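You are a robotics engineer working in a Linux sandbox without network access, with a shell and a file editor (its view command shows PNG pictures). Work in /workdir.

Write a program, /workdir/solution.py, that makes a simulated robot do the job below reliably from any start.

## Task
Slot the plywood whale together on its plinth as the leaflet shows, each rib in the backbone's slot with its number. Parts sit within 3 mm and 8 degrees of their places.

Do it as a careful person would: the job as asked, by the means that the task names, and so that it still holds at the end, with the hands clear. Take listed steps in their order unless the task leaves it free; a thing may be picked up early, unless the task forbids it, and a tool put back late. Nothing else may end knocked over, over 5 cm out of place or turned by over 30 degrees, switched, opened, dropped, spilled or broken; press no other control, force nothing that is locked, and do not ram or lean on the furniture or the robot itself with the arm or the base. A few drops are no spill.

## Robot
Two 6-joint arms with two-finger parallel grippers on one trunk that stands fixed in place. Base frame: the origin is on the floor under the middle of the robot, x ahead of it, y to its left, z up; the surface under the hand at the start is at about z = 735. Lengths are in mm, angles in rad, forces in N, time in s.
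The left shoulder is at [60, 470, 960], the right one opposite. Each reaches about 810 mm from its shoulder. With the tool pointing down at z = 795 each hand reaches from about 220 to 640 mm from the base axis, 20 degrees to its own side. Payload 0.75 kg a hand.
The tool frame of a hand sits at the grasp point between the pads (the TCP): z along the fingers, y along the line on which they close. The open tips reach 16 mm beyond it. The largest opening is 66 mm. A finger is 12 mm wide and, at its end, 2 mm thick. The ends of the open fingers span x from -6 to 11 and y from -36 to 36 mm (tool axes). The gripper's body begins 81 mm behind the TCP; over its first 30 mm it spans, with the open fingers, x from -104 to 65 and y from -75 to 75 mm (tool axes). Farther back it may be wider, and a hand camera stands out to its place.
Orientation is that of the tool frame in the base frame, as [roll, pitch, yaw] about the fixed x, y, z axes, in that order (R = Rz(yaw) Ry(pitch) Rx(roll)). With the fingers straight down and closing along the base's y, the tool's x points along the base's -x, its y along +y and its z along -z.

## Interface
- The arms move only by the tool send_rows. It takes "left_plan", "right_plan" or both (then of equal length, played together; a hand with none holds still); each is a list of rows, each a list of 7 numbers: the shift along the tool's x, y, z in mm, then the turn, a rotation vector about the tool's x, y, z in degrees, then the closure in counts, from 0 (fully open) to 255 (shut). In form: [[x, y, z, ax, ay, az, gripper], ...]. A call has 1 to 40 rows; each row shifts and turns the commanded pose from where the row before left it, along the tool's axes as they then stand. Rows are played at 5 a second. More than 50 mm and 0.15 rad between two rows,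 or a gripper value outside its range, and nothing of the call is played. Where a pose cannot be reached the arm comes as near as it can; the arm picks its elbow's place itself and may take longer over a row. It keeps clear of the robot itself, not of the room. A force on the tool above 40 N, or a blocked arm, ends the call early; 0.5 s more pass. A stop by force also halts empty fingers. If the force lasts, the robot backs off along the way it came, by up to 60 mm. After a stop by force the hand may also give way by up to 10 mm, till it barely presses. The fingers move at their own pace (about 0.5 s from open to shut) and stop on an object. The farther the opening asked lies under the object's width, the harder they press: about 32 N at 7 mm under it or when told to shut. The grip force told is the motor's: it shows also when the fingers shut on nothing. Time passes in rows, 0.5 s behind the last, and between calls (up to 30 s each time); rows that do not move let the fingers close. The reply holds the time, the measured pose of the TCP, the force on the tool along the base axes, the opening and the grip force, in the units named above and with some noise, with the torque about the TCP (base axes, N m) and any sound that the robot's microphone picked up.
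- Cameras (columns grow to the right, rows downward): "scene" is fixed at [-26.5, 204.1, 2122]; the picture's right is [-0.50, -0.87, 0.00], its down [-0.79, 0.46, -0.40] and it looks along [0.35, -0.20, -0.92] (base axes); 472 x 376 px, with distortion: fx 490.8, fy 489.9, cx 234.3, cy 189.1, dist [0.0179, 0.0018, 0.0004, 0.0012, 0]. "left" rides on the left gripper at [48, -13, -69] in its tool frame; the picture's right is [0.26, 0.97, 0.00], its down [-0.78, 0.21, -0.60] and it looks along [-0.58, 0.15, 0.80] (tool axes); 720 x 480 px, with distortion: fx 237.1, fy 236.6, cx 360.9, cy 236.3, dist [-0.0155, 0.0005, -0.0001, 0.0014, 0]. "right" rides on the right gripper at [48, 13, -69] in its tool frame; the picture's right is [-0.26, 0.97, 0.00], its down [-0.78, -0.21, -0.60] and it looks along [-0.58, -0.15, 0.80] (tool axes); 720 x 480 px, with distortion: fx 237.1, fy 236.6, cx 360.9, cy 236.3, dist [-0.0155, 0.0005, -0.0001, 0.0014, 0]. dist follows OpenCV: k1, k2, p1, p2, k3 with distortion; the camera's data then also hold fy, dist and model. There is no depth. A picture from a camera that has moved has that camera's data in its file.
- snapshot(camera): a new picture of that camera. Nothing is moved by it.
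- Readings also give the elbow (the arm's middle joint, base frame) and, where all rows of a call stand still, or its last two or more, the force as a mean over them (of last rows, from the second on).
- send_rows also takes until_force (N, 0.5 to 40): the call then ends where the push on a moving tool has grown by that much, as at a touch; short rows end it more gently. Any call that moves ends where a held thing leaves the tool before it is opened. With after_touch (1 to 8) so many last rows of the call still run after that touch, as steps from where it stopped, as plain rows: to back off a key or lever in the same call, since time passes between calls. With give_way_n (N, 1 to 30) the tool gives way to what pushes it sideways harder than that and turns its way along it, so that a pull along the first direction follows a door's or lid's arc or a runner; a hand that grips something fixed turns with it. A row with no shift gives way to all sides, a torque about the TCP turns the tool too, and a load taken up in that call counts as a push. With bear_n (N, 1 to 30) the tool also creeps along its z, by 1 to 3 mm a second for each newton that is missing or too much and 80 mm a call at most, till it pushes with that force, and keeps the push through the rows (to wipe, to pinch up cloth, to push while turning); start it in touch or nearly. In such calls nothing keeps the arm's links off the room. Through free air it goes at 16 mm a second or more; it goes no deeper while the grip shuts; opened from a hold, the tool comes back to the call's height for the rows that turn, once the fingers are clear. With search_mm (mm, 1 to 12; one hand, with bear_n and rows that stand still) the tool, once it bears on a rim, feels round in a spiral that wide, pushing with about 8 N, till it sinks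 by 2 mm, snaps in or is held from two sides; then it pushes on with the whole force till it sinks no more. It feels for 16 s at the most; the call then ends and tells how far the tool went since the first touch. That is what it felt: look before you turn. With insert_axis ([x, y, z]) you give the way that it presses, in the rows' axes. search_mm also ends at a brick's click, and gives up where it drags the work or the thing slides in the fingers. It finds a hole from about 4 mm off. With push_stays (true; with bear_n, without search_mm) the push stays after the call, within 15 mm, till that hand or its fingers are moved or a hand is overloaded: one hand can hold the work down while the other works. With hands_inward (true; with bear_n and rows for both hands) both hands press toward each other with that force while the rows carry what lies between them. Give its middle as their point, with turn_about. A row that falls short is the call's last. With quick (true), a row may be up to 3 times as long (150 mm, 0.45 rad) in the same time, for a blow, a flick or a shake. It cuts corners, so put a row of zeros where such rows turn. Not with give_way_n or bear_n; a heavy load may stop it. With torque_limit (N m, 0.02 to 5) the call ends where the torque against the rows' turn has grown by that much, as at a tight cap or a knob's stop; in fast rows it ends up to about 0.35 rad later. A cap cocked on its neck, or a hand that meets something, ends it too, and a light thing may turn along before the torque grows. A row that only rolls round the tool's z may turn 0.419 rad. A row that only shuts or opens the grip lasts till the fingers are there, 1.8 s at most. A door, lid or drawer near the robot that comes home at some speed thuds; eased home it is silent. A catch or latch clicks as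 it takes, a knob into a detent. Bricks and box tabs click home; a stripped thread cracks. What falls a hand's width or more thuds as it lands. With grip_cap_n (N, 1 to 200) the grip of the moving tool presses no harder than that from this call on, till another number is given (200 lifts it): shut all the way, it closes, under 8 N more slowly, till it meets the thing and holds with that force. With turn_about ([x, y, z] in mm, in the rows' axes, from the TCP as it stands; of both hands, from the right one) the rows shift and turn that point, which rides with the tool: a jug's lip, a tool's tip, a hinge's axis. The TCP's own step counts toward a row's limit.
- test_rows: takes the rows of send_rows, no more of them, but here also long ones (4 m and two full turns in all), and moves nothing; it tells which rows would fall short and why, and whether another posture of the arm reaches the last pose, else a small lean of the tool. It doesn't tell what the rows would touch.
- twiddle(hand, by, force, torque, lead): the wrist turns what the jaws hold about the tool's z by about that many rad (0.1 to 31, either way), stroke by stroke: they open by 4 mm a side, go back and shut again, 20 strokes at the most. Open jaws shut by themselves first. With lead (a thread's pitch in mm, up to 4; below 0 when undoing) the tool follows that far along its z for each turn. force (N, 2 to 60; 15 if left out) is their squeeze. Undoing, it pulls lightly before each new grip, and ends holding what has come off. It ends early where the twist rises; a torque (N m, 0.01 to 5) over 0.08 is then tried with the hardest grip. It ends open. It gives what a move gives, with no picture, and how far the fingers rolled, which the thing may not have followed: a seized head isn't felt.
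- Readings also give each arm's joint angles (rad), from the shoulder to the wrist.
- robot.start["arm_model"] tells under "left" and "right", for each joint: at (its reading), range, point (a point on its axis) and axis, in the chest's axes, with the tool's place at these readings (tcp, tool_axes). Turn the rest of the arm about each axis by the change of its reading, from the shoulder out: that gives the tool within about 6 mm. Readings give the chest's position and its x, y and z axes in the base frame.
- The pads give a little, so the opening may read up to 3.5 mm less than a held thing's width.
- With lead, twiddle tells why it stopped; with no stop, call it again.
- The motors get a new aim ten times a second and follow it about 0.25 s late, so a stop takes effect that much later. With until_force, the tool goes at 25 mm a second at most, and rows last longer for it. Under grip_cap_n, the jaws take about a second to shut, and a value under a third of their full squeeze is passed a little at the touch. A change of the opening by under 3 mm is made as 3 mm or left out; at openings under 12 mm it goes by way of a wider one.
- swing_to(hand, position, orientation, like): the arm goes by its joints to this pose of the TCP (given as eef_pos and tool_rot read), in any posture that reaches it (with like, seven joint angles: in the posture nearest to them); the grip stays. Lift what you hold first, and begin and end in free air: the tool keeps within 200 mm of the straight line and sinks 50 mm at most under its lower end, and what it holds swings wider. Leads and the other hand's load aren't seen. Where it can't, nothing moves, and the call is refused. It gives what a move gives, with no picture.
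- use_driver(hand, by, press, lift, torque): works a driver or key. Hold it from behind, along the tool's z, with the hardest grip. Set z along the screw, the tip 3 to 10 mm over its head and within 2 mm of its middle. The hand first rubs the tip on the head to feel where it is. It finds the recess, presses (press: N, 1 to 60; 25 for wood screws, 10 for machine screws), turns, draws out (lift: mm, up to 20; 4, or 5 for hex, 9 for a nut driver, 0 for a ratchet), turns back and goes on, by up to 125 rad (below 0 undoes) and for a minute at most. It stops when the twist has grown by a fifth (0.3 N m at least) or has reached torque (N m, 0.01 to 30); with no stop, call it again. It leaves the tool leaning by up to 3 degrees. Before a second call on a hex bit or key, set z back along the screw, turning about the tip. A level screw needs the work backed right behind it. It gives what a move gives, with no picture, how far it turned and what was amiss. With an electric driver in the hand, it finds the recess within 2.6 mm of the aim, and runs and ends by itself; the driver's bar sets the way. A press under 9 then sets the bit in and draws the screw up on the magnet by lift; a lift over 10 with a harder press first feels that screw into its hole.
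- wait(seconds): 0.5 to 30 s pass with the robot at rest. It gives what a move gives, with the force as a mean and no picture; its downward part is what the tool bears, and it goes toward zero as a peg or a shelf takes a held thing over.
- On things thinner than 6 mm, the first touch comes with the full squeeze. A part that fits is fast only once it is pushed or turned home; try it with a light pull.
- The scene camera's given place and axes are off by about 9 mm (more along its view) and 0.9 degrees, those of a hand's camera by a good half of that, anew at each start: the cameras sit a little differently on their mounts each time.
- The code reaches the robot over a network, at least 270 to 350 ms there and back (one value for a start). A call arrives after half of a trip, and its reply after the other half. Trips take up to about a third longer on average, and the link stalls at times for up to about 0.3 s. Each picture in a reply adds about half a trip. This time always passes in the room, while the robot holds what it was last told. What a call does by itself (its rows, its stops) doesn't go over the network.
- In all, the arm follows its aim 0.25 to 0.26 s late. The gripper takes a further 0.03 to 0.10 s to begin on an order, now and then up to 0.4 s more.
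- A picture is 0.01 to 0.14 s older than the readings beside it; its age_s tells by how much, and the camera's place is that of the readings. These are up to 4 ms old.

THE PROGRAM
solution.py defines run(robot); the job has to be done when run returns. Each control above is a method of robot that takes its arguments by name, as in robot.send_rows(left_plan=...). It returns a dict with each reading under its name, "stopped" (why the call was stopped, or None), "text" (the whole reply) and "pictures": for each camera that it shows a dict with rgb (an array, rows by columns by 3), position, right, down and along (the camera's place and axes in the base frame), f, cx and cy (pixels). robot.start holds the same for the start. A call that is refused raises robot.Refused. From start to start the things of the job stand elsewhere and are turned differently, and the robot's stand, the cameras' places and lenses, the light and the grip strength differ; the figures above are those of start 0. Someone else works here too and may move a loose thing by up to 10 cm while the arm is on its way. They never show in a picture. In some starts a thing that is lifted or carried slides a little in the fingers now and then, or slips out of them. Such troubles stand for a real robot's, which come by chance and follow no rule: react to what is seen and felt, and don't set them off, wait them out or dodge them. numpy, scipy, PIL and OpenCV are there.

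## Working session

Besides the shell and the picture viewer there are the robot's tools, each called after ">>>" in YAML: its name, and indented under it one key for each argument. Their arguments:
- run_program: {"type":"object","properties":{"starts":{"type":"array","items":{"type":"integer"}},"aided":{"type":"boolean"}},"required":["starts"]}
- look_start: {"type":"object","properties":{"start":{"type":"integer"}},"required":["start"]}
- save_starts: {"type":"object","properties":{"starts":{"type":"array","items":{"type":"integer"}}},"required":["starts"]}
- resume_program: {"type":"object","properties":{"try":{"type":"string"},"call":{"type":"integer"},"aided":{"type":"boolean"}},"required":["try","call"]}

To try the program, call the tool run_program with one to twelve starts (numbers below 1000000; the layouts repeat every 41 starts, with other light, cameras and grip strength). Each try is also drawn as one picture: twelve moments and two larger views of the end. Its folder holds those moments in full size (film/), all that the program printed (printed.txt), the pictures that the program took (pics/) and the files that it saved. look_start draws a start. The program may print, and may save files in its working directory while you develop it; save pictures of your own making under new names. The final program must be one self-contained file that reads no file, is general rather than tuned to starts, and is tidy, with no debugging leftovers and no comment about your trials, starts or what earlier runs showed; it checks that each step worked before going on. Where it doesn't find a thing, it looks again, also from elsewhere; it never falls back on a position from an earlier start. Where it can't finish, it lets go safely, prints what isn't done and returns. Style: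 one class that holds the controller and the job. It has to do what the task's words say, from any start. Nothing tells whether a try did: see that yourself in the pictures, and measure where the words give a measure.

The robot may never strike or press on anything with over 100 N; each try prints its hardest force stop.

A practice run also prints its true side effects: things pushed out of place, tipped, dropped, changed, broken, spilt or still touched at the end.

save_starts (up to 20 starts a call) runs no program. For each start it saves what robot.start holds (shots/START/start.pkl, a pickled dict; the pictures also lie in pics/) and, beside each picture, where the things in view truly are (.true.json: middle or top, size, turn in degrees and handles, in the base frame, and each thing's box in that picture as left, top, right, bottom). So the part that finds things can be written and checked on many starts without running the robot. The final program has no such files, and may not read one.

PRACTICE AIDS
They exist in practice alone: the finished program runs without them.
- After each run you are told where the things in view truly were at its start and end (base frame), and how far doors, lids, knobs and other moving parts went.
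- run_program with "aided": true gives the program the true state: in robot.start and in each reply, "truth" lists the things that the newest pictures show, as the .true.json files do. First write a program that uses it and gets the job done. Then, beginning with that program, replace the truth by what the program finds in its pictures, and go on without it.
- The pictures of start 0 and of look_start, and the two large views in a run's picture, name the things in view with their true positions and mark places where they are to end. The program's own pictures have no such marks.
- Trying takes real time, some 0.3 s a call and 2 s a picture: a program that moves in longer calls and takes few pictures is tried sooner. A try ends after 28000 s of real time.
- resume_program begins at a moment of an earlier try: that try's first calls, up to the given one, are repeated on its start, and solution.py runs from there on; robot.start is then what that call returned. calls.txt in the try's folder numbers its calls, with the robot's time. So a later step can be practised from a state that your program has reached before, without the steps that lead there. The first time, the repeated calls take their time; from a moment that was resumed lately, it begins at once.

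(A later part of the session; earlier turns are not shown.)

```bash
cd /workdir && ls && cat build.sh && wc -l src/*.py && cat src/a_geom.py
```

```text
F.pkl
G6.pkl
ba2.py
base.py
bone.pkl
bone2.pkl
build.sh
cal.pkl
cal2.pkl
cams.pkl
dev.py
ex_a.py
ex_b.py
fake.py
fing.pkl
fluke.pkl
kin.py
lib.py
mounts.pkl
old
parts.pkl
parts.py
pics
rackfr.pkl
rk.py
runs
shots
shp.py
solution.py
src
start0
t.py
v
#!/bin/bash
cd /workdir; cat src/[a-w]_*.py > solution.py; for f in "$@"; do cat $f >> solution.py; done; python -c "import ast;ast.parse(open('solution.py').read())"
  236 src/a_geom.py
  186 src/b_model.py
  279 src/c_vision.py
  256 src/d_core.py
  170 src/e_job.py
   27 src/x_log.py
 1154 total
from types import SimpleNamespace as Record

import cv2
import numpy as np
from scipy.linalg import block_diag
from scipy.spatial.transform import Rotation


# ---------------------------------------------------------------- poses (4 x 4 matrices, mm)

def rot(vector):
    """Rotation matrix of a rotation vector (rad)."""
    return cv2.Rodrigues(np.array(vector, float))[0]


def rotvec(matrix):
    return Rotation.from_matrix(matrix[:3, :3]).as_rotvec()


def pose(shift=(0, 0, 0), rotation=None):
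    out = np.eye(4)
    out[:3, 3] = shift
    if rotation is not None:
        out[:3, :3] = rotation
    return out


def move(x=0.0, y=0.0, z=0.0):
    return pose((x, y, z))


def turn(axis, degrees):
    return pose(rotation=rot(np.radians(degrees) * np.eye(3)["xyz".index(axis)]))


def inv(p):
    return pose(-p[:3, :3].T @ p[:3, 3], p[:3, :3].T)


def twist(six):
    """Pose of a shift (mm) and a rotation vector (rad)."""
    return pose(six[:3], rot(six[3:]))


def untwist(p):
    return np.r_[p[:3, 3], rotvec(p)]


def adjoint(p):
    """Turns a twist in the axes of p into the same twist in the axes that p is given in."""
    out = np.zeros((6, 6))
    out[:3, :3] = out[3:, 3:] = p[:3, :3]
    out[:3, 3:] = np.cross(p[:3, 3], p[:3, :3].T).T
    return out


def between(a, b, share):
    return pose(a[:3, 3] + share * (b[:3, 3] - a[:3, 3]), a[:3, :3] @ rot(share * rotvec(inv(a) @ b)))


def apply(p, points):
    return np.asarray(points, float) @ p[:3, :3].T + p[:3, 3]


def spread(shift, degrees):
    """Standard deviations of a twist from those of its shift (mm) and its turn (degrees)."""
    return np.r_[np.ones(3) * shift, np.radians(np.ones(3) * degrees)]


def heading(p):
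    """Direction of a pose's x axis on the table, in degrees."""
    return np.degrees(np.arctan2(p[1, 0], p[0, 0]))


def level(p, z):
    """The upright pose at height z that is nearest to p."""
    return move(p[0, 3], p[1, 3], z) @ turn("z", heading(p))


DOWN = turn("y", 180)


def facing(target, distance, yaw=0.0, pitch=0.0, roll=0.0):
    """Tool pose that points at the target from a distance: straight down unless pitched or rolled."""
    return move(*target) @ turn("z", yaw) @ turn("y", -pitch) @ turn("x", roll) @ DOWN @ move(z=-distance)


# ---------------------------------------------------------------- arm kinematics

def arm_geometry(model, chest):
    """Link lengths of an arm: waist, shoulder, elbow and a wrist whose three axes meet."""
    shoulder, elbow, wrist, tcp = apply(chest, [*np.array(model["point"])[[1, 3, 5]], model["tcp"]])
    upper = np.linalg.norm(elbow - shoulder)
    return Record(shoulder=shoulder, upper=upper, fore=np.linalg.norm(wrist - elbow),
                  hand=np.linalg.norm(tcp - wrist), limits=np.delete(model["range"], 2, 0),
                  crook=np.arccos((elbow - shoulder)[2] / upper) - model["at"][1])


def joint_frames(arm, joints):
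    """The frame behind each joint, and last the tool's."""
    waist, shoulder, elbow, roll, pitch, spin = np.degrees(joints)
    crook = np.degrees(arm.crook)
    frames = [move(*arm.shoulder) @ turn("z", -waist)]
    for link in (turn("y", shoulder + crook), move(z=arm.upper) @ turn("y", elbow - crook),
                 move(z=arm.fore) @ turn("z", -roll), turn("y", pitch), turn("z", -spin), move(z=arm.hand)):
        frames.append(frames[-1] @ link)
    return frames


def tool_at(arm, joints):
    return joint_frames(arm, joints)[-1]


def wrist_offset(arm, tool):
    return tool[:3, 3] - arm.hand * tool[:3, 2] - arm.shoulder


def joints_for(arm, tool):
    """Joint angles for a tool pose; the arm stretches toward one that is too far."""
    x, y, z = offset = wrist_offset(arm, tool)
    far = np.linalg.norm(offset)
    bend = np.arccos(np.clip((far ** 2 - arm.upper ** 2 - arm.fore ** 2) / (2 * arm.upper * arm.fore), -1, 1))
    waist = -np.arctan2(y, x)
    slope = np.arctan2(np.hypot(x, y), z) - np.arctan2(arm.fore * np.sin(bend), arm.upper + arm.fore * np.cos(bend))
    wrist = rot((0, -slope - bend, 0)) @ rot((0, 0, waist)) @ tool[:3, :3]
    return np.array([waist, slope - arm.crook, bend + arm.crook, -np.arctan2(wrist[1, 2], wrist[0, 2]),
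                     np.arccos(np.clip(wrist[2, 2], -1, 1)), -np.arctan2(wrist[2, 1], -wrist[2, 0])])


def reach_margin(arm, tool):
    """How far (mm, or hundredths of a radian) a tool pose lies inside what the arm does well."""
    joints = joints_for(arm, tool)
    room = np.minimum(joints - arm.limits[:, 0], arm.limits[:, 1] - joints)
    far = np.linalg.norm(wrist_offset(arm, tool))
    return min(arm.upper + arm.fore - 4 - far, far - 230, 100 * (room.min() - 0.06), 100 * (joints[4] - 0.3))


def raised(arm, tool, height):
    """A tool pose lifted, and drawn in toward the shoulder if it were out of reach otherwise."""
    tool = move(z=height) @ tool
    x, y, z = wrist_offset(arm, tool)
    keep = min(1, np.sqrt((arm.upper + arm.fore - 4) ** 2 - z * z) / np.hypot(x, y))
    return move(x * (keep - 1), y * (keep - 1)) @ tool


def true_tool(arm, reading, errors):
    """Where the tool truly is at a reading, and how it twists with each of the arm's errors.

    These are a twist of the tool, a twist of the stand, the joints' zeros and the joints' sag.
    """
    joints = joints_for(arm, reading)
    frames = joint_frames(arm, joints)
    axes = np.array([adjoint(inv(frames[-1]) @ frame)[:, axis] for frame, axis in zip(frames, (5, 4, 4, 5, 4, 5))]).T
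    axes *= (-1, 1, 1, -1, 1, -1)
    sag = np.r_[reading[2, :3], np.cross((0, 0, -100), reading[2, :3])] @ axes / 400
    stand = adjoint(inv(reading) @ move(*arm.shoulder))
    bent = inv(frames[-1]) @ tool_at(arm, joints + errors[12:18] + sag * errors[18:])
    tool = reading @ twist(stand @ errors[6:12]) @ bent @ twist(errors[:6])
    return tool, np.hstack([np.eye(6), stand, axes, axes * sag])


ARM_ERRORS = np.r_[spread(1.5, 1), spread(1.5, 0.2), 0.01, 0.012, 0.012, 0.05, 0.05, 0.05, np.full(6, 0.01)]


# ---------------------------------------------------------------- meshes

def mesh(points, faces, materials):
    points = np.array(points, float)
    normals = np.array([np.cross(points[f], np.roll(points[f], -1, 0)).sum(0) for f in faces])
    sides = {}
    for k, face in enumerate(faces):
        for a, b in zip(face, np.roll(face, -1)):
            sides.setdefault((min(a, b), max(a, b)), []).append(k)
    return Record(points=points, faces=[np.array(f) for f in faces], materials=np.array(materials),
                  normals=normals / np.linalg.norm(normals, axis=1)[:, None],
                  first=np.array([f[0] for f in faces]), edges=np.array(list(sides)),
                  edge_faces=np.array([(s[0], s[-1]) for s in sides.values()]))


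def edge_points(shape, spacing):
    a, b = shape.points[shape.edges.T]
    return np.vstack([np.linspace(p, q, int(np.linalg.norm(q - p) / spacing) + 1, endpoint=False) for p, q in zip(a, b)])


def gap(shape, points):
    """Least distance of points from a convex mesh (or a little less); negative if one is inside."""
    offsets = np.einsum("ij,ij->i", shape.normals, shape.points[shape.first])
    return (shape.normals @ points.T - offsets[:, None]).max(0).min(initial=np.inf)


def anticlockwise(outline):
    outline = np.array(outline, float)
    return outline if cv2.contourArea(outline.astype("f4"), True) > 0 else outline[::-1]


def loft(low, high, cap, rim, marks=()):
    """Solid between two outlines in space; marks are (outline, material) patches upon it."""
    n = len(low)
    points = [*low, *high]
    faces = [list(range(n - 1, -1, -1)), list(range(n, 2 * n))]
    faces += [[k, (k + 1) % n, n + (k + 1) % n, n + k] for k in range(n)]
    materials = [cap, cap] + [rim] * n
    for outline, material in marks:
        faces.append(list(range(len(points), len(points) + len(outline))))
        points += list(outline)
        materials.append(material)
    return mesh(points, faces, materials)


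def slab(outline, low, high, cap, rim, marks=(), frame=np.eye(4)):
    """An outline in x and y drawn out along z, with flat marks on both faces."""
    def at(shape, z):
        return apply(frame, np.c_[anticlockwise(shape), np.full(len(shape), z)])
    patches = [(at(shape, high + 0.05), material) for shape, material in marks]
    patches += [(at(shape, low - 0.05)[::-1], material) for shape, material in marks]
    return loft(at(outline, low), at(outline, high), cap, rim, patches)


def joined(*shapes):
    starts = np.cumsum([0] + [len(shape.points) for shape in shapes])
    return mesh(np.vstack([shape.points for shape in shapes]),
                [face + start for shape, start in zip(shapes, starts) for face in shape.faces],
                np.concatenate([shape.materials for shape in shapes]))


def box(x0, x1, y0, y1, corner=0.0):
    if not corner:
        return [(x0, y0), (x1, y0), (x1, y1), (x0, y1)]
    return [(x0 + corner, y0), (x1 - corner, y0), (x1, y0 + corner), (x1, y1 - corner),
            (x1 - corner, y1), (x0 + corner, y1), (x0, y1 - corner), (x0, y0 + corner)]


def mirrored(half):
    """A whole outline from its right half."""
    return list(half) + [(-x, y) for x, y in reversed(half) if x]
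```

```bash
cd /workdir && cat src/b_model.py src/c_vision.py
```

```text
# ---------------------------------------------------------------- the kit, as measured (mm)

UNKNOWN, HIDDEN, BLACK, PLY, BURNT, BLUE, WHITE, CHERRY, GREY, SEA, TEAL, SKY, TABLE, INK = range(14)
PALETTE = np.array([(90, 90, 90), (12, 12, 12), (14, 13, 12), (175, 140, 90), (62, 40, 28), (52, 82, 120),
                    (175, 165, 152), (170, 115, 76), (116, 108, 100), (42, 68, 145), (32, 122, 112),
                    (88, 122, 168), (66, 60, 56), (30, 20, 14)], float)
TABLE_TOP = 735.0
UPRIGHT = turn("x", 90)


def plate(outline, face, rim=BURNT, marks=()):
    """A part cut from 6 mm sheet: it stands in the x-z plane, its foot at z = 0."""
    return slab(outline, -3, 3, face, rim, marks, UPRIGHT)


def block(x0, x1, y0, y1, z0, z1, material=HIDDEN):
    return slab(box(x0, x1, y0, y1), z0, z1, material, material)


def bounding_box(shape):
    return block(*np.c_[shape.points.min(0), shape.points.max(0)].ravel())


def mouth(x, y, length, width):
    return box(x - length / 2, x + length / 2, y - width / 2, y + width / 2), INK


def notch(x, edge, end):
    """The outline of a slot with a flared mouth, from left to right."""
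    throat = edge + np.sign(end - edge) * 4
    return [(x - 5.1, edge), (x - 3.15, throat), (x - 3.15, end), (x + 3.15, end), (x + 3.15, throat), (x + 5.1, edge)]


def tab(length, depth):
    return [(length / 2 - 1.5, 0), (length / 2, 2), (length / 2, depth)]


TAB_DEPTH = 14.0
RIB_SIZES = [(52, 67.2), (58, 74.4), (62, 80.2), (64, 83), (62, 81), (59.2, 77.2), (55, 72.7), (50, 67),
             (45.2, 60.5), (40, 54.1), (36, 48.5), (32, 42.9)]
RIB_SLOT_SHARE = 0.457
RIB_SLOTS = [(-148 + 24 * k, 32.4 if k > 8 else 34, 17.2 + 1.35 * max(k - 8, 0)) for k in range(12)]
LEG_SLOTS = {"front leg": -88, "hind leg": 32}


def rib_outline(number):
    width, height = RIB_SIZES[number - 1]
    angles = np.linspace(-np.pi / 2, np.pi / 2, 17)[1:]
    side = np.c_[width / 2 * np.round(np.cos(angles), 9) ** 0.858,
                 height / 2 * (1 + np.sign(angles) * abs(np.sin(angles)) ** 0.858)].tolist()
    if number == 3:
        side[4:8] = [(35.4, 14.2), (62.9, 10.7), (68.5, 10.7), (61.5, 21.8), (31.2, 40.2)]
    return mirrored(notch(0, 0, RIB_SLOT_SHARE * height)[3:] + side)


WAVE = mirrored(tab(100, TAB_DEPTH) + [(70, TAB_DEPTH)] + [
    (70 - k * 70 / 12, (25.2, 26.1, 28, 31.2, 36)[min(k % 8, 8 - k % 8)]) for k in range(13)])
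NAME_PLATE = mirrored(tab(70, TAB_DEPTH) + [(48, TAB_DEPTH), (48, 30), (44, 34)])
LEG = mirrored(tab(44, TAB_DEPTH) + [(28, TAB_DEPTH), (28, 18), (15.1, 34.2), (13.2, 86)] + notch(0, 86, 72.3)[:2:-1])
SPOUT = mirrored(notch(0, 0, 14)[3:] + [(11.5, 0), (11.5, 22.6), (7.6, 34), (13, 43.3), (22.1, 39.8), (25.2, 48.2),
                                        (17.1, 57.2), (7.2, 54.4), (0, 64.2)])
FLUKE = mirrored([(0, -19.3), (8.9, -18.8), (22, -16.1), (41, -3.2), (53.9, 22), (32.1, 19.2), (13, 12.3), (0, 16.1)])
BACKBONE = ([(-155, 0), (-158, -8.2), (-170, -16.2), (-190, -18.2), (-212, -15.2), (-229, -5.3), (-236.3, 10),
             (-238.5, 29.3), (-230.5, 48.9), (-214.7, 60)] + notch(-188.1, 62, 48)
            + [(-170, 62), (-161, 52), (-157, 36)] + [point for slot in RIB_SLOTS for point in notch(*slot)]
            + [(140, 32), (164.8, 40.2), (176, 52.1), (182.8, 52.1), (182.8, 63.5), (184.6, 66), (195.4, 66),
               (197.2, 63.5), (197.2, 52.1), (204.2, 52.1), (197.6, 39.2), (177.8, 24.7), (149, 14.5), (45, 0)]
            + notch(32, 0, 7.8)[::-1] + notch(-88, 0, 7.8)[::-1])
EYE = [(-184.6 + 4 * np.cos(a), 26 + 4 * np.sin(a)) for a in np.arange(12) * np.pi / 6]

OUTLINES = {"name plate": NAME_PLATE, "teal wave": WAVE, "blue wave": WAVE, "front leg": LEG, "hind leg": LEG,
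            "backbone": BACKBONE, **{f"rib {k}": rib_outline(k) for k in range(1, 13)}, "fluke": FLUKE, "spout": SPOUT}
LOOKS = {"name plate": (BLACK, BLACK), "teal wave": (TEAL, TEAL), "blue wave": (SEA, SEA), "front leg": (PLY,),
         "hind leg": (PLY,), "backbone": (PLY, BURNT, [(EYE, INK)]), "spout": (WHITE,),
         "fluke": (SKY, BURNT, [mouth(0, 0, 7.8, 15.8)]),
         **{f"rib {k + 1}": ((PLY, BLUE, WHITE)[k % 3],) for k in range(12)}}
RACKS = {"left rack": {"blue wave": (0, -135), "rib 1": (46, -81), "spout": (-46, -81), "rib 2": (46, -27),
                       "rib 6": (-46, -27), "rib 3": (0, 27), "rib 4": (46, 81), "rib 5": (-46, 81),
                       "front leg": (0, 135)},
         "right rack": {"name plate": (0, -135), "teal wave": (0, -81), "rib 10": (46, -27), "rib 12": (-46, -27),
                        "rib 11": (46, 27), "rib 9": (-46, 27), "rib 7": (46, 81), "rib 8": (-46, 81),
                        "hind leg": (0, 135)}}
BRACKET = mirrored([(21.9, 5.5), (21.9, 19.2), (12.2, 35.3)])

SHAPES = {name: plate(outline, *LOOKS[name]) for name, outline in OUTLINES.items()}
SHAPES.update({rack: slab(box(-92, 92, -158, 158, 8), 0, 16.3, GREY, GREY,
                          [mouth(x, y, 2 * max(OUTLINES[name])[0], 6.5) for name, (x, y) in slots.items()])
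               for rack, slots in RACKS.items()})
SHAPES["plinth"] = slab(box(-165, 165, -63, 63, 14), 0, 20, CHERRY, BURNT,
                        [mouth(-78, 46.9, 102.5, 8.55), mouth(78, 46.9, 102.5, 8.55), mouth(60, -50, 72.5, 8.6),
                         *[mouth(x, 0, 8.6, 46.5) for x in LEG_SLOTS.values()]])
SHAPES["rest"] = joined(slab(box(-158.2, 42.2, -24.2, 24.2, 5.4), 0, 5.5, PLY, BURNT),
                        *[slab(BRACKET, -5.9, 5.9, PLY, BURNT, (), move(x) @ turn("z", 90) @ UPRIGHT) for x in (-124, 8)])
SHAPES["block"] = block(-12, 12, -10, 10, 0, 17.6)
SHAPES["leaflet"] = slab(box(-202, 202, 0, 304), -3, 0, WHITE, WHITE, (), turn("x", 60))
CONVEX = ("plinth", "left rack", "right rack", "leaflet")
EDGE_POINTS = {name: edge_points(shape, 8 if name in CONVEX else 3) for name, shape in SHAPES.items()}

# Where each part waits, and how deep it sits there.
STORES = {name: (rack, move(x, y, 4), 12.5) for rack, slots in RACKS.items() for name, (x, y) in slots.items()}
STORES["backbone"] = ("rest", move(z=21.5), 14)
STORES["fluke"] = ("block", move(z=20.6) @ turn("x", -90), 0)

# Where each part belongs, in the leaflet's order, and how far above that it first meets its seat.
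ACROSS = turn("z", 90)
SEATS = {"name plate": ("plinth", move(60, -50, 20 - TAB_DEPTH), TAB_DEPTH),
         "teal wave": ("plinth", move(78, 46.9, 20 - TAB_DEPTH), TAB_DEPTH),
         "blue wave": ("plinth", move(-78, 46.9, 20 - TAB_DEPTH), TAB_DEPTH),
         **{leg: ("plinth", move(x, 0, 20 - TAB_DEPTH) @ ACROSS, TAB_DEPTH) for leg, x in LEG_SLOTS.items()},
         "backbone": ("plinth", move(z=20 - TAB_DEPTH + 64.5), 21.5),
         **{f"rib {k + 1}": ("backbone", move(x, 0, end - RIB_SLOT_SHARE * size[1]) @ ACROSS,
                             edge - end + RIB_SLOT_SHARE * size[1])
            for k, ((x, edge, end), size) in enumerate(zip(RIB_SLOTS, RIB_SIZES))},
         "fluke": ("backbone", move(190, 0, 55.1) @ turn("z", -90) @ turn("x", -90), 14),
         "spout": ("backbone", move(-188.1, 0, 34) @ ACROSS, 28)}


# ---------------------------------------------------------------- the hand, in the tool's frame

def finger(side, material):
    tip = [(-2.46, 0.05, 16.5), (7.46, 0, 16), (7.46, 1.8, 16), (-2.46, 1.8, 16.5)]
    root = [(-23.1, 5.75, -40), (18.35, 6.2, -40), (18.35, 26.95, -40), (-23.1, 26.95, -40)]
    return loft(*[(np.array(ring) * (1, side, 1))[::side] for ring in (root, tip)], material, material)


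def knuckle(side):
    front = [(-20, 3, -22), (16, 3, -22), (16, 27, -22), (-20, 27, -22)]
    back = [(-32, 2, -72), (31, 2, -72), (31, 62, -72), (-32, 62, -72)]
    return loft(*[(np.array(ring) * (1, side, 1))[::side] for ring in (back, front)], HIDDEN, HIDDEN)


JAWS = {(side, shown): (finger(side, BLACK if shown else HIDDEN), knuckle(side))
        for side in (1, -1) for shown in (False, True)}
PALM = [block(-32, 32, -75, 75, -120, -72), block(-106, -30, -28, 28, -158, -88),
        block(30, 66, -26, 26, -100, -58), block(-36, 36, -36, 36, -235, -120)]
PAD = move(2.5, 0, 8)


def jaws(opening, shown=False):
    return [(shape, move(y=side * opening / 2)) for side in (1, -1) for shape in JAWS[side, shown]]


def hand_solids(opening):
    return jaws(opening) + [(shape, np.eye(4)) for shape in PALM]


# ---------------------------------------------------------------- ways to hold a part

def anchors(name):
    """Points of a part that the fingers may aim at, each with a cost."""
    if name == "backbone":
        return [((x, 8), abs(x + 64) / 40) for x in (-64, -40, -88, -112, -136)] + [((-195, 25), 3), ((-210, 20), 4)]
    if "wave" in name:
        return [((x, 22), abs(x) / 50) for x in (0, -47, 47, -58, 58)]
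    if name == "name plate":
        return [((x, 20), abs(x) / 50) for x in (0, -30, 30)]
    height = max(z for _, z in OUTLINES[name])
    return [((0, share * height), cost) for share, cost in ((0.6, 0), (0.4, 0.3))]


def face_grasps(name):
    """Tool poses in a part's frame with a finger on each face, leaning in the part's plane."""
    outline = np.array(OUTLINES[name], "f4")
    hull = outline if "wave" in name or name in ("backbone", "spout") else cv2.convexHull(outline)
    for anchor, cost in anchors(name):
        for lean in (0, -15, 15, -30, 30, -45, 45, -60, 60):
            back = np.array([np.sin(np.radians(lean)), np.cos(np.radians(lean))])
            edge = next(far for far in range(200) if cv2.pointPolygonTest(hull, tuple(anchor + far * back), False) < 0)
            x, z = anchor + max(edge - 10, 0) * back
            for flip in (0, 180):
                tool = move(x, 0, z) @ turn("y", lean) @ DOWN @ turn("z", flip) @ inv(PAD)
                yield Record(tool=tool, width=6.0, cost=cost + (lean / 35) ** 2, tag=('face', anchor, lean, flip))


def edge_grasps(name):
    """Tool poses in a part's frame with a finger on each of two opposite edges."""
    if name == "fluke":
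        for lean in (0, -20, 20, -40, 40):
            for flip in (0, 180):
                tool = move(0, 0, -1.6) @ turn("z", lean) @ turn("x", -90) @ turn("z", flip) @ move(z=3) @ inv(move(2.5, 0, 15))
                yield Record(tool=tool, width=35.4, cost=(lean / 35) ** 2, tag=('edge', lean, flip))


GRASPS = {name: [*(() if name == "fluke" else face_grasps(name)), *edge_grasps(name)] for name in OUTLINES}

# ---------------------------------------------------------------- pictures

NEAR = 12.0


def make_view(picture):
    """A picture with its lens; `pose` is the camera's pose as the robot gives it."""
    axes = np.array([picture["right"], picture["down"], picture["along"]], float).T
    rgb = np.asarray(picture["rgb"], "f4")
    return Record(rgb=rgb, size=np.array(rgb.shape[1::-1]),
                  pose=pose(picture["position"], Rotation.from_matrix(axes).as_matrix()),
                  focal=np.array([picture["f"], picture.get("fy", picture["f"])]),
                  centre=np.array([picture["cx"], picture["cy"]]),
                  dist=np.array(picture.get("dist", np.zeros(5)), float))


def project(view, points):
    """Undistorted pixels of points in the camera's frame."""
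    return points[..., :2] / np.maximum(points[..., 2:], 1e-3) * view.focal + view.centre


def colours_at(view, pixels):
    """The picture's colours at a 2-D array of undistorted pixels."""
    x, y = np.moveaxis(np.clip((pixels - view.centre) / view.focal, -3, 3), -1, 0)
    k1, k2, p1, p2 = view.dist[:4]
    r2 = x * x + y * y
    radial = 1 + k1 * r2 + k2 * r2 * r2
    u = (x * radial + 2 * p1 * x * y + p2 * (r2 + 2 * x * x)) * view.focal[0] + view.centre[0]
    v = (y * radial + p1 * (r2 + 2 * y * y) + 2 * p2 * x * y) * view.focal[1] + view.centre[1]
    return cv2.remap(view.rgb, u.astype("f4"), v.astype("f4"), cv2.INTER_LINEAR,
                     borderMode=cv2.BORDER_REPLICATE)


def clip_near(polygon):
    out = []
    for a, b in zip(polygon, np.roll(polygon, -1, 0)):
        if a[2] >= NEAR:
            out.append(a)
        if (a[2] >= NEAR) != (b[2] >= NEAR):
            out.append(a + (b - a) * (NEAR - a[2]) / (b[2] - a[2]))
    return np.array(out)


def render(view, bodies):
    """Which face of which body each pixel shows; bodies are (mesh, pose in the camera's frame)."""
    width, height = view.size
    face_at = np.zeros((height, width), np.int32)
    nearness = np.zeros((height, width), "f4")
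    columns, rows = np.arange(width, dtype="f4"), np.arange(height, dtype="f4")[:, None]
    planes, materials, owners, starts = [np.zeros((1, 3))], [[UNKNOWN]], [[-1]], []
    count = 1
    for index, (shape, place) in enumerate(bodies):
        points = apply(place, shape.points)
        normals = shape.normals @ place[:3, :3].T
        offsets = np.einsum("ij,ij->i", normals, points[shape.first])
        plane = normals / np.minimum(offsets, -1e-6)[:, None]
        plane[:, :2] /= view.focal
        plane[:, 2] -= plane[:, :2] @ view.centre
        pixels = project(view, points)
        ahead = points[:, 2] >= NEAR
        outside = (pixels.max(0) < 0).any() or (pixels.min(0) > view.size).any()
        for k in np.flatnonzero(offsets < -1e-3) if ahead.any() and not outside else ():
            face = shape.faces[k]
            if not ahead[face].any():
                continue
            outline = pixels[face] if ahead[face].all() else project(view, clip_near(points[face]))
            x0, y0 = np.maximum(outline.min(0), 0).astype(int)
            x1, y1 = np.minimum(outline.max(0) + 2, view.size).astype(int)
            if x1 <= x0 or y1 <= y0:
                continue
            mask = np.zeros((y1 - y0, x1 - x0), np.uint8)
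            cv2.fillPoly(mask, [np.round((outline - (x0, y0)) * 16).astype(np.int32)], 1, shift=4)
            a, b, c = plane[k].astype("f4")
            near = np.minimum(a * columns[x0:x1] + b * rows[y0:y1] + c,
                              1 / max(points[face, 2].min(), NEAR) * 1.001)
            front = (mask > 0) & (near > nearness[y0:y1, x0:x1])
            nearness[y0:y1, x0:x1][front] = near[front]
            face_at[y0:y1, x0:x1][front] = count + k
        starts.append(count)
        count += len(plane)
        planes.append(plane)
        materials.append(shape.materials)
        owners.append(np.full(len(plane), index))
    return Record(face_at=face_at, planes=np.vstack(planes), starts=starts,
                  materials=np.concatenate(materials), owners=np.concatenate(owners))


def edge_samples(view, bodies, wanted, spacing):
    """Points on the visible edges of the wanted bodies, with the materials on either side."""
    drawn = render(view, bodies)
    found = []
    for index in wanted:
        shape, place = bodies[index]
        points = apply(place, shape.points)
        a, b = points[shape.edges[:, 0]], points[shape.edges[:, 1]]
        depth = np.maximum(np.minimum(a[:, 2], b[:, 2]), 50)
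        counts = np.clip(np.round(np.linalg.norm(b - a, axis=1) * view.focal[0] / depth / spacing), 1, 90)
        counts = counts.astype(int)
        edge = np.repeat(np.arange(len(a)), counts)
        share = (np.arange(len(edge)) - np.repeat(np.cumsum(counts) - counts, counts) + 0.5) / counts[edge]
        along = (b - a)[edge]
        spot = a[edge] + along * share[:, None]
        pixel = project(view, spot)
        tangent = project(view, spot + 1e-3 * along) - pixel
        length = np.linalg.norm(tangent, axis=1) + 1e-12
        normal = tangent[:, ::-1] * (1, -1) / length[:, None]
        keep = (spot[:, 2] > NEAR) & (pixel > 7).all(1) & (pixel < view.size - 8).all(1) & (length > 2e-3)
        keep &= (length * 1e3 / counts[edge] > 0.4 * spacing) | (np.arange(len(edge)) % 2 == 0)
        edge, spot, pixel, normal = edge[keep], spot[keep], pixel[keep], normal[keep]
        beside = np.round(pixel[:, None] + normal[:, None] * np.array([-2.8, -1.6, 1.6, 2.8])[:, None]).astype(int)
        faces = drawn.face_at[beside[..., 1], beside[..., 0]]
        material = drawn.materials[faces]
        own = shape.edge_faces[edge] + drawn.starts[index]
        keep = (faces[:, 1:3, None] == own[:, None]).any((1, 2))
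        near = np.einsum("nkj,nj->nk", drawn.planes[faces[:, 1:3]], np.c_[pixel, np.ones(len(pixel))])
        keep &= (near * spot[:, 2:] < 1.004).all(1)
        keep &= (material[:, 0] == material[:, 1]) & (material[:, 2] == material[:, 3])
        keep &= (material[:, 1] != material[:, 2]) & (material != HIDDEN).all(1)
        found.append((spot[keep], pixel[keep], normal[keep], material[keep, 1:3],
                      np.full(keep.sum(), index), edge[keep]))
    names = ("spot", "pixel", "normal", "sides", "body", "edge")
    return Record(drawn=drawn, **{n: np.concatenate(column) for n, column in zip(names, zip(*found))})


def tint(colour):
    """Hue of a colour, drawn toward grey where it is too dark to tell."""
    logs = np.log(colour + 14.0)
    return np.stack([logs[..., 0] - logs[..., 1], logs[..., 2] - logs[..., 1]], -1)


def likeness(colour, material, palette):
    """How well colours fit a material (0 to 1), whatever the shade that it lies in."""
    expected = palette[material]
    ratio = (colour.sum(-1) + 6) / (expected.sum(-1) + 6)
    shade = np.clip(ratio, 0.3, 1.7)
    miss = ((tint(colour) - tint(expected * shade[..., None])) ** 2).sum(-1) / 0.2 ** 2
    miss = miss + (np.log(ratio / shade) / 0.3) ** 2
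    return np.where(material == UNKNOWN, 0.6, np.exp(-0.5 * miss))


def edge_candidates(view, samples, reach, keep=4):
    """The best few colour steps on each sample's normal: their offsets (px) and scores."""
    steps = np.arange(-reach - 3, reach + 4)
    line = samples.pixel[:, None] + samples.normal[:, None] * steps[:, None]
    across = samples.normal[:, None, ::-1] * (1, -1)
    profile = sum(colours_at(view, line + across * k) for k in (-1, 0, 1)) / 3
    before, after = profile[:, :-4], profile[:, 4:]
    slope = profile[:, 3:-1] - profile[:, 1:-3]
    first, second = samples.sides[:, :1], samples.sides[:, 1:]
    expected = view.palette[second] - view.palette[first]
    expected /= np.linalg.norm(expected, axis=-1, keepdims=True) + 1e-6
    size = np.linalg.norm(slope, axis=-1)
    agree = np.einsum("ntc,nkc->nt", slope, expected) / (size + 1e-6)
    open_side = (samples.sides == UNKNOWN).any(1)[:, None]
    agree = np.where(open_side, 0.8 + 0.2 * agree, np.clip(0.35 + 0.9 * agree, 0, 1))
    contrast = size / (12 + 0.12 * np.linalg.norm(before + after, axis=-1) / 2)
    score = contrast ** 2 / (1 + contrast ** 2) * agree
    score *= (0.2 + 0.8 * likeness(before, first, view.palette)) * (0.2 + 0.8 * likeness(after, second, view.palette))
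    low, mid, high = size[:, :-2], size[:, 1:-1], size[:, 2:]
    score = np.where((mid >= low) & (mid > high), score[:, 1:-1], 0)
    offset = steps[3:-3] + 0.5 * (high - low) / np.maximum(2 * mid - low - high, 1e-6)
    best = np.argsort(-score, 1)[:, :keep]
    score = np.take_along_axis(score, best, 1)
    return np.where(score > 0, np.take_along_axis(offset, best, 1), 0), score


def sensitivity(view, samples, frame):
    """How far each sample moves along its normal (px) under a twist of the given frame."""
    gain = samples.normal * view.focal / samples.spot[:, 2:]
    pull = np.c_[gain, -(gain * samples.spot[:, :2]).sum(1) / samples.spot[:, 2]] @ frame[:3, :3]
    return np.c_[pull, np.cross(apply(inv(frame), samples.spot), pull)]


SAMPLE_WEIGHT = 0.25


def settle(jacobian, offset, score, start, widths):
    """Robust least squares on the candidates, with a unit prior on every parameter."""
    now = start.copy()
    for width in widths:
        miss = offset - (jacobian @ (now - start))[:, None]
        weight = score * np.exp(-0.5 * (miss / width) ** 2)
        weight /= weight.sum(1, keepdims=True) + 0.12
        weight *= SAMPLE_WEIGHT / width ** 2
        info = (jacobian.T * weight.sum(1)) @ jacobian + np.eye(len(now))
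        now = now + np.linalg.solve(info, jacobian.T @ (weight * miss).sum(1) - now)
    return now, info


def support(offset, score, shift, width):
    return (score * np.exp(-0.5 * ((offset - shift[:, None]) / width) ** 2)).max(1)


def best_start(jacobian, offset, score, start, reach):
    """Tries many draws from the prior and settles the most promising of them."""
    draws = np.random.default_rng(0).normal(size=(200 * reach, len(start))) - start
    draws[0] = 0
    grid = np.arange(-reach - 1, reach + 2)
    table = (score[:, None] * np.exp(-0.5 * ((offset[:, None] - grid[:, None]) / (1.5 + reach / 16)) ** 2)).max(2)
    table[:, [0, -1]] = 0
    some = np.arange(0, len(score), max(1, len(score) // 300))
    cells = np.clip(np.round(draws @ jacobian[some].T).astype(int) + reach + 1, 0, len(grid) - 1)
    results = []
    for k in [0, *np.argsort(-table[some, cells].sum(1))[:9]]:
        shifted = offset - (jacobian @ draws[k])[:, None]
        now, _ = settle(jacobian, shifted, score, start + draws[k], np.geomspace(3 + reach / 10, 1, 10))
        merit = support(offset, score, jacobian @ (now - start), 1.2).sum() - now @ now
        results.append((merit, now))
    return max(results, key=lambda result: result[0])[1]


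def refine(view, bodies, wanted, slopes, state, reach):
    """One round of laying the wanted bodies' edges on the picture's, looking at most `reach` px aside.

    slopes[k] tells how body k twists with each of the unknowns, which now stand at `state`.
    """
    samples = edge_samples(view, bodies, wanted, 4 if reach < 8 else 6)
    samples.state, samples.info, samples.hit, samples.reach = state, np.eye(len(state)), np.zeros(0, bool), 3
    if not len(samples.spot):
        return samples
    jacobian = np.zeros((len(samples.spot), len(state)))
    for k in wanted:
        jacobian[samples.body == k] = sensitivity(view, samples, bodies[k][1])[samples.body == k] @ slopes[k]
    reach = samples.reach = int(min(reach, 5 + 3.5 * np.percentile(np.linalg.norm(jacobian, axis=1), 90)))
    offset, score = edge_candidates(view, samples, reach, 4 + reach // 12)
    if reach >= 8:
        samples.state = best_start(jacobian, offset, score, state, reach)
    else:
        widths = (2.5, 2, 1.5, 1.2, 1, 1, 0.8, 0.8) if reach > 3 else (1.2, 1, 0.8, 0.7, 0.6, 0.6)
        samples.state, samples.info = settle(jacobian, offset, score, state, widths)
    samples.shift = jacobian @ (samples.state - state)
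    samples.hit = support(offset, score, samples.shift, 1.0) > 0.12
    return samples


def flattened(view, plane, half, cell):
    """The picture as it lies on a plane (given in the camera's frame), and where the plane is in it."""
    x, y = np.meshgrid(*[np.arange(-n, n + 1) * cell for n in half])
    points = apply(plane, np.dstack([x, y, 0 * x]))
    pixels = project(view, points)
    return colours_at(view, pixels), (points[..., 2] > NEAR) & (pixels > 0).all(2) & (pixels < view.size - 1).all(2)


def template(palette, eye, bodies, plane, half, cell):
    """How bodies on the table would look from the eye, flattened on a plane (all in the base frame)."""
    along = plane[:3, 3] - eye
    distance = np.linalg.norm(along)
    aim = pose(eye, Rotation.align_vectors([along], [(0, 0, 1)])[0].as_matrix())
    size = int(2.6 * np.hypot(*half))
    view = Record(size=np.array([size, size]), focal=np.full(2, distance / cell), centre=np.full(2, size / 2),
                  dist=np.zeros(5))
    drawn = render(view, [(shape, inv(aim) @ place) for shape, place in bodies])
    materials = np.where(drawn.materials == UNKNOWN, TABLE, drawn.materials)[drawn.face_at]
    view.rgb = cv2.GaussianBlur(palette[materials].astype("f4"), (0, 0), 0.9)
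    return flattened(view, inv(aim) @ plane, half, cell)[0]


def best_match(view, eye, bodies, middle, span, angles, cell):
    """Slides and turns the bodies over the table about `middle`; gives the best likeness and move."""
    points = np.vstack([apply(inv(middle) @ place, shape.points) for shape, place in bodies])
    half = ((abs(points[:, :2]).max(0) + 12) / cell).astype(int)
    model = np.sqrt(template(view.palette, eye[:3, 3], bodies, middle, half, cell))
    slide = int(span / cell)
    best = (-1.0, np.eye(4))
    for angle in angles:
        plane = middle @ turn("z", angle)
        picture, inside = flattened(view, inv(eye) @ plane, half + slide, cell)
        picture[~inside] = view.palette[TABLE]
        scores = cv2.matchTemplate(np.sqrt(picture) + grain(picture.shape), model, cv2.TM_CCOEFF_NORMED)
        _, score, _, at = cv2.minMaxLoc(scores)
        if score > best[0]:
            best = (score, plane @ move(*(np.array(at) - slide) * cell) @ inv(middle))
    return best


def grain(shape):
    """A little noise, so that a blank stretch of table is like nothing."""
    return np.random.default_rng(0).normal(0, 0.35, shape).astype("f4")
```

```bash
cd /workdir && cat src/d_core.py
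```

```text
# ---------------------------------------------------------------- the controller and the job

HANDS = ("left", "right")
SIDE = {"left": 1, "right": -1}
OTHER = {"left": "right", "right": "left"}
GRIP_COUNTS = ((0, 8.0, 18.9, 34.9, 49.9, 65.9), (255, 225, 180, 120, 60, 0))
JOINT_SLACK = np.array([0.010, 0.0, 0.016, 0.018, 0.018, 0.014])


class Trouble(Exception):
    """A step did not work out."""


class WhaleBuilder:
    """Keeps one estimate of where the hands, the cameras and all the things truly are, and builds by it.

    Each of them is a node with a place in its parent's frame. All their errors share one
    covariance, and every picture narrows it.
    """

    def __init__(self, robot):
        self.robot = robot
        self.nodes, self.arms, self.covariance = {}, {}, np.zeros((0, 0))
        start = robot.start
        chest = pose(start["chest position"], np.transpose(start["chest axes"]))
        for hand in HANDS:
            reading = self.reading_in(start, hand)
            arm = self.arms[hand] = arm_geometry(start["arm_model"][hand], chest)
            arm.command, arm.reading, arm.grip = reading, reading, 0
            arm.lag_down, arm.lag_up = np.zeros(6), np.zeros(6)
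            self.add_node(hand, None, reading, ARM_ERRORS)
            self.add_node(hand + " camera", hand, inv(reading) @ make_view(start["pictures"][hand]).pose,
                          spread((4, 4, 6), 0.5))
        self.add_node("scene camera", None, make_view(start["pictures"]["scene"]).pose, spread((9, 9, 15), 0.9))
        self.take_readings(start)

    # ------------------------------------------------------------ where things are

    def add_node(self, name, parent, place, sigma):
        first = len(self.covariance)
        self.covariance = block_diag(self.covariance, np.diag(sigma ** 2))
        self.nodes[name] = Record(parent=parent, place=place, basis=np.eye(6),
                                  errors=np.zeros(len(sigma)), span=slice(first, first + len(sigma)))

    def where(self, name):
        node = self.nodes[name]
        return self.where(node.parent) @ node.place if node.parent else node.place

    def slopes(self, name):
        """How a node twists, in the base frame, with each of the errors."""
        node = self.nodes[name]
        slopes = self.slopes(node.parent) if node.parent else np.zeros((6, len(self.covariance)))
        slopes[:, node.span] += adjoint(self.where(name)) @ node.basis
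        return slopes

    def family(self, name):
        """A node and all that rides on it."""
        return [name] + [member for child, node in self.nodes.items() if node.parent == name
                         for member in self.family(child)]

    def correct(self, errors):
        for node in self.nodes.values():
            node.errors = node.errors + errors[node.span]
            node.place = node.place @ twist(node.basis @ errors[node.span])
        for hand, arm in self.arms.items():
            self.nodes[hand].place = self.tool_for(hand, arm.reading)

    def loosen(self, name, sigma, about=np.eye(4)):
        """Allows that a node has twisted by about sigma, about a frame given in its own."""
        first, root = self.nodes[name].span.start, adjoint(about) * sigma
        self.covariance[first:first + 6, first:first + 6] += root @ root.T

    def attach(self, name, parent, place, sigma, about=np.eye(4)):
        node = self.nodes[name]
        node.parent, node.place = parent, place
        self.covariance[node.span] = self.covariance[:, node.span] = 0
        self.loosen(name, sigma, about)

    def remember(self):
        return self.covariance.copy(), {name: Record(**vars(node)) for name, node in self.nodes.items()}

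    def recall(self, memory):
        self.covariance = memory[0].copy()
        self.nodes = {name: Record(**vars(node)) for name, node in memory[1].items()}

    @staticmethod
    def reading_in(reply, hand):
        return pose(reply[hand + "_eef_pos"], Rotation.from_euler("xyz", reply[hand + "_tool_rot"]).as_matrix())

    def take_readings(self, reply):
        for hand, arm in self.arms.items():
            reading, node = self.reading_in(reply, hand), self.nodes[hand]
            gone = untwist(inv(arm.reading) @ reading)
            way = min(np.linalg.norm(gone * (1, 1, 1, 200, 200, 200)) / 150, 1)
            self.loosen(hand, spread(0.5, 0.2) * np.sqrt(way))
            arm.reading, arm.opening = reading, reply[hand + "_opening"]
            node.place, node.basis = true_tool(arm, reading, node.errors)

    def tool_for(self, hand, reading):
        return true_tool(self.arms[hand], reading, self.nodes[hand].errors)[0]

    def reading_for(self, hand, tool):
        """What the arm reads when its tool is truly at this pose."""
        reading = tool
        for _ in range(3):
            reading = reading @ inv(self.tool_for(hand, reading)) @ tool
        return reading

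    # ------------------------------------------------------------ looking

    def picture(self, camera):
        view = make_view(self.robot.snapshot(camera=camera)["pictures"][camera])
        view.eye, view.palette = camera + " camera", PALETTE
        return view

    def bodies(self, wanted=()):
        """All that has a shape, as (name of its node, mesh, pose)."""
        bodies = [(name, SHAPES[name], self.where(name)) for name in self.nodes if name in SHAPES]
        for hand, arm in self.arms.items():
            bodies += [(hand, shape, self.where(hand) @ place) for shape, place in jaws(arm.opening, hand in wanted)]
        return bodies

    def register(self, view, wanted):
        """Corrects the estimate by the edges of the wanted things; tells how many of each one's were met."""
        def relative(name, place):
            return adjoint(inv(place)) @ (self.slopes(name) - self.slopes(view.eye))

        scale = np.array([1, 1, 1, 60, 60, 60])[:, None]
        seen = np.vstack([scale * relative(name, self.where(name)) for name in wanted])
        variances, directions = np.linalg.eigh(seen @ self.covariance @ seen.T)
        free = variances > 0.02 ** 2
        gain = self.covariance @ seen.T @ directions[:, free] / np.sqrt(variances[free])
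        state, reach = np.zeros(free.sum()), 60
        while True:
            bodies, eye = self.bodies(wanted), inv(self.where(view.eye))
            chosen = [k for k, body in enumerate(bodies) if body[0] in wanted]
            samples = refine(view, [(shape, eye @ place) for _, shape, place in bodies], chosen,
                             {k: relative(bodies[k][0], bodies[k][2]) @ gain for k in chosen}, state, reach)
            self.correct(gain @ (samples.state - state))
            if samples.reach <= 3:
                break
            state, reach = samples.state, 12 if samples.reach > 20 else 6 if samples.reach > 7 else 3
        self.covariance -= gain @ (np.eye(len(state)) - np.linalg.inv(samples.info)) @ gain.T
        samples.names = np.array([body[0] for body in bodies])[samples.body]
        return samples

    def search(self, view, name, span, angles):
        """Finds a thing on the table within span of its estimate, by how it looks from above."""
        eye, start, score = self.where(view.eye), self.where(name), 0
        bodies = [(SHAPES[member], self.where(member)) for member in self.family(name)]
        points = np.vstack([apply(inv(level(start, 0)) @ place, shape.points) for shape, place in bodies])
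        middle = level(start, 0) @ move(*(points[:, :2].min(0) + points[:, :2].max(0)) / 2, np.median(points[:, 2]))
        cell = max(1.5, np.linalg.norm(middle[:3, 3] - eye[:3, 3]) / view.focal[0])
        shift = np.eye(4)
        for span, angles in ((span, angles), (15, np.arange(-6, 6.1, 1.5))):
            score, step = best_match(view, eye, [(shape, shift @ place) for shape, place in bodies],
                                     shift @ middle, span, angles, cell)
            shift = step @ shift
        return score, shift @ start

    def observe(self, name, eye, place, sigma):
        """Takes in that a thing looks to lie at this place on the table from this camera."""
        rows = [0, 1, 5]
        for _ in range(2):
            now = self.where(name)
            seen = (adjoint(inv(now)) @ (self.slopes(name) - self.slopes(eye)))[rows]
            gain = self.covariance @ seen.T @ np.linalg.inv(seen @ self.covariance @ seen.T + np.diag(sigma[rows] ** 2))
            relative = inv(self.where(eye)) @ place
            self.correct(gain @ untwist(inv(now) @ place)[rows])
            place = self.where(eye) @ relative
        self.covariance -= gain @ seen @ self.covariance

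    # ------------------------------------------------------------ moving

    def play(self, hand, commands, opening=None, pace=30.0, still=1, **options):
        """Sends the commanded pose through these poses, by at most `pace` mm a row."""
        arm, rows, poses = self.arms[hand], [], []
        if opening is not None:
            arm.grip = int(round(np.interp(opening, *GRIP_COUNTS)))
        last = arm.command
        for goal in commands:
            step = untwist(inv(last) @ goal)
            count = int(np.ceil(max(np.linalg.norm(step[:3]) / pace, np.linalg.norm(step[3:]) / min(0.13, pace / 100))))
            poses += [between(last, goal, (k + 1) / count) for k in range(count)]
            last = goal
        poses += [last] * still
        for first in range(0, len(poses), 40):
            rows = []
            for goal in poses[first:first + 40]:
                step = untwist(inv(arm.command) @ goal)
                rows.append([*step[:3].tolist(), *np.degrees(step[3:]).tolist(), arm.grip])
                arm.command = goal
            reply = self.robot.send_rows(**{hand + "_plan": rows}, **options)
            self.take_readings(reply)
            if reply["stopped"] or "is now the measured" in reply["text"]:
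                arm.command = arm.reading
                break
        return reply

    def command_for(self, hand, tool, lag=0.0):
        arm = self.arms[hand]
        return tool_at(arm, joints_for(arm, self.reading_for(hand, tool)) - lag)

    def margin(self, hand, tool):
        return reach_margin(self.arms[hand], self.reading_for(hand, tool))

    def obstacles(self, hand, ignore=()):
        """What a hand may run into: points on all edges, and the big convex things."""
        names = [name for name in self.nodes if name in SHAPES and name not in [*ignore, *self.family(hand)]]
        points = [apply(self.where(name), EDGE_POINTS[name]) for name in names]
        other = OTHER[hand]
        points += [apply(self.where(other) @ place, edge_points(shape, 12))
                   for shape, place in hand_solids(self.arms[other].opening)]
        return np.vstack(points), [(SHAPES[name], self.where(name)) for name in names if name in CONVEX]

    def load(self, hand):
        """The hand's solids, and boxes round what it holds."""
        return hand_solids(self.arms[hand].opening) + [(bounding_box(SHAPES[name]), self.nodes[name].place)
                                                       for name in self.family(hand) if name in SHAPES]

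    @staticmethod
    def clearance(solids, tool, obstacles):
        """How far solids that ride on the tool stay from the table and the obstacles."""
        points, convex = obstacles
        points = apply(inv(tool), points[np.linalg.norm(points - tool[:3, 3], axis=1) < 420])
        corners = np.vstack([apply(tool @ place, shape.points) for shape, place in solids])
        return min(corners[:, 2].min() - TABLE_TOP,
                   *[gap(shape, apply(inv(place), points)) for shape, place in solids],
                   *[gap(shape, apply(inv(place), corners)) for shape, place in convex])

    def travel(self, hand, tool, opening=None):
        """Goes to a pose in free air: up, over with all joints turning evenly, and down."""
        arm, solids, obstacles = self.arms[hand], self.load(hand), self.obstacles(hand)
        ends = arm.command, self.reading_for(hand, tool)
        routes = []
        for height in (0, 30, 60, 100, 150, 220):
            start, goal = [joints_for(arm, raised(arm, end, np.clip(top + height - end[2, 3], 0, 2 * height)))
                           for end in ends for top in [min(ends[0][2, 3], ends[1][2, 3])]]
            path = [tool_at(arm, joints) for joints in np.linspace(start, goal, int(abs(goal - start).max() / 0.1) + 6)]
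            room = min(self.clearance(solids, self.tool_for(hand, step), obstacles) for step in path)
            routes.append((room, path))
            if room > 30:
                break
        room, path = max(routes, key=lambda route: route[0])
        if room < 15:
            raise Trouble(f"the {hand} hand finds no free way")
        return self.play(hand, path + [ends[1]], opening, 40)

    def calibrate_fingers(self, hand):
        """Finds how the camera sits by the fingers' outline against the room."""
        self.travel(hand, facing((450, SIDE[hand] * 400, 1130), 0, pitch=50))
        for opening in (66, 19):
            self.play(hand, [], opening, still=4)
            self.register(self.picture(hand), [hand])
```

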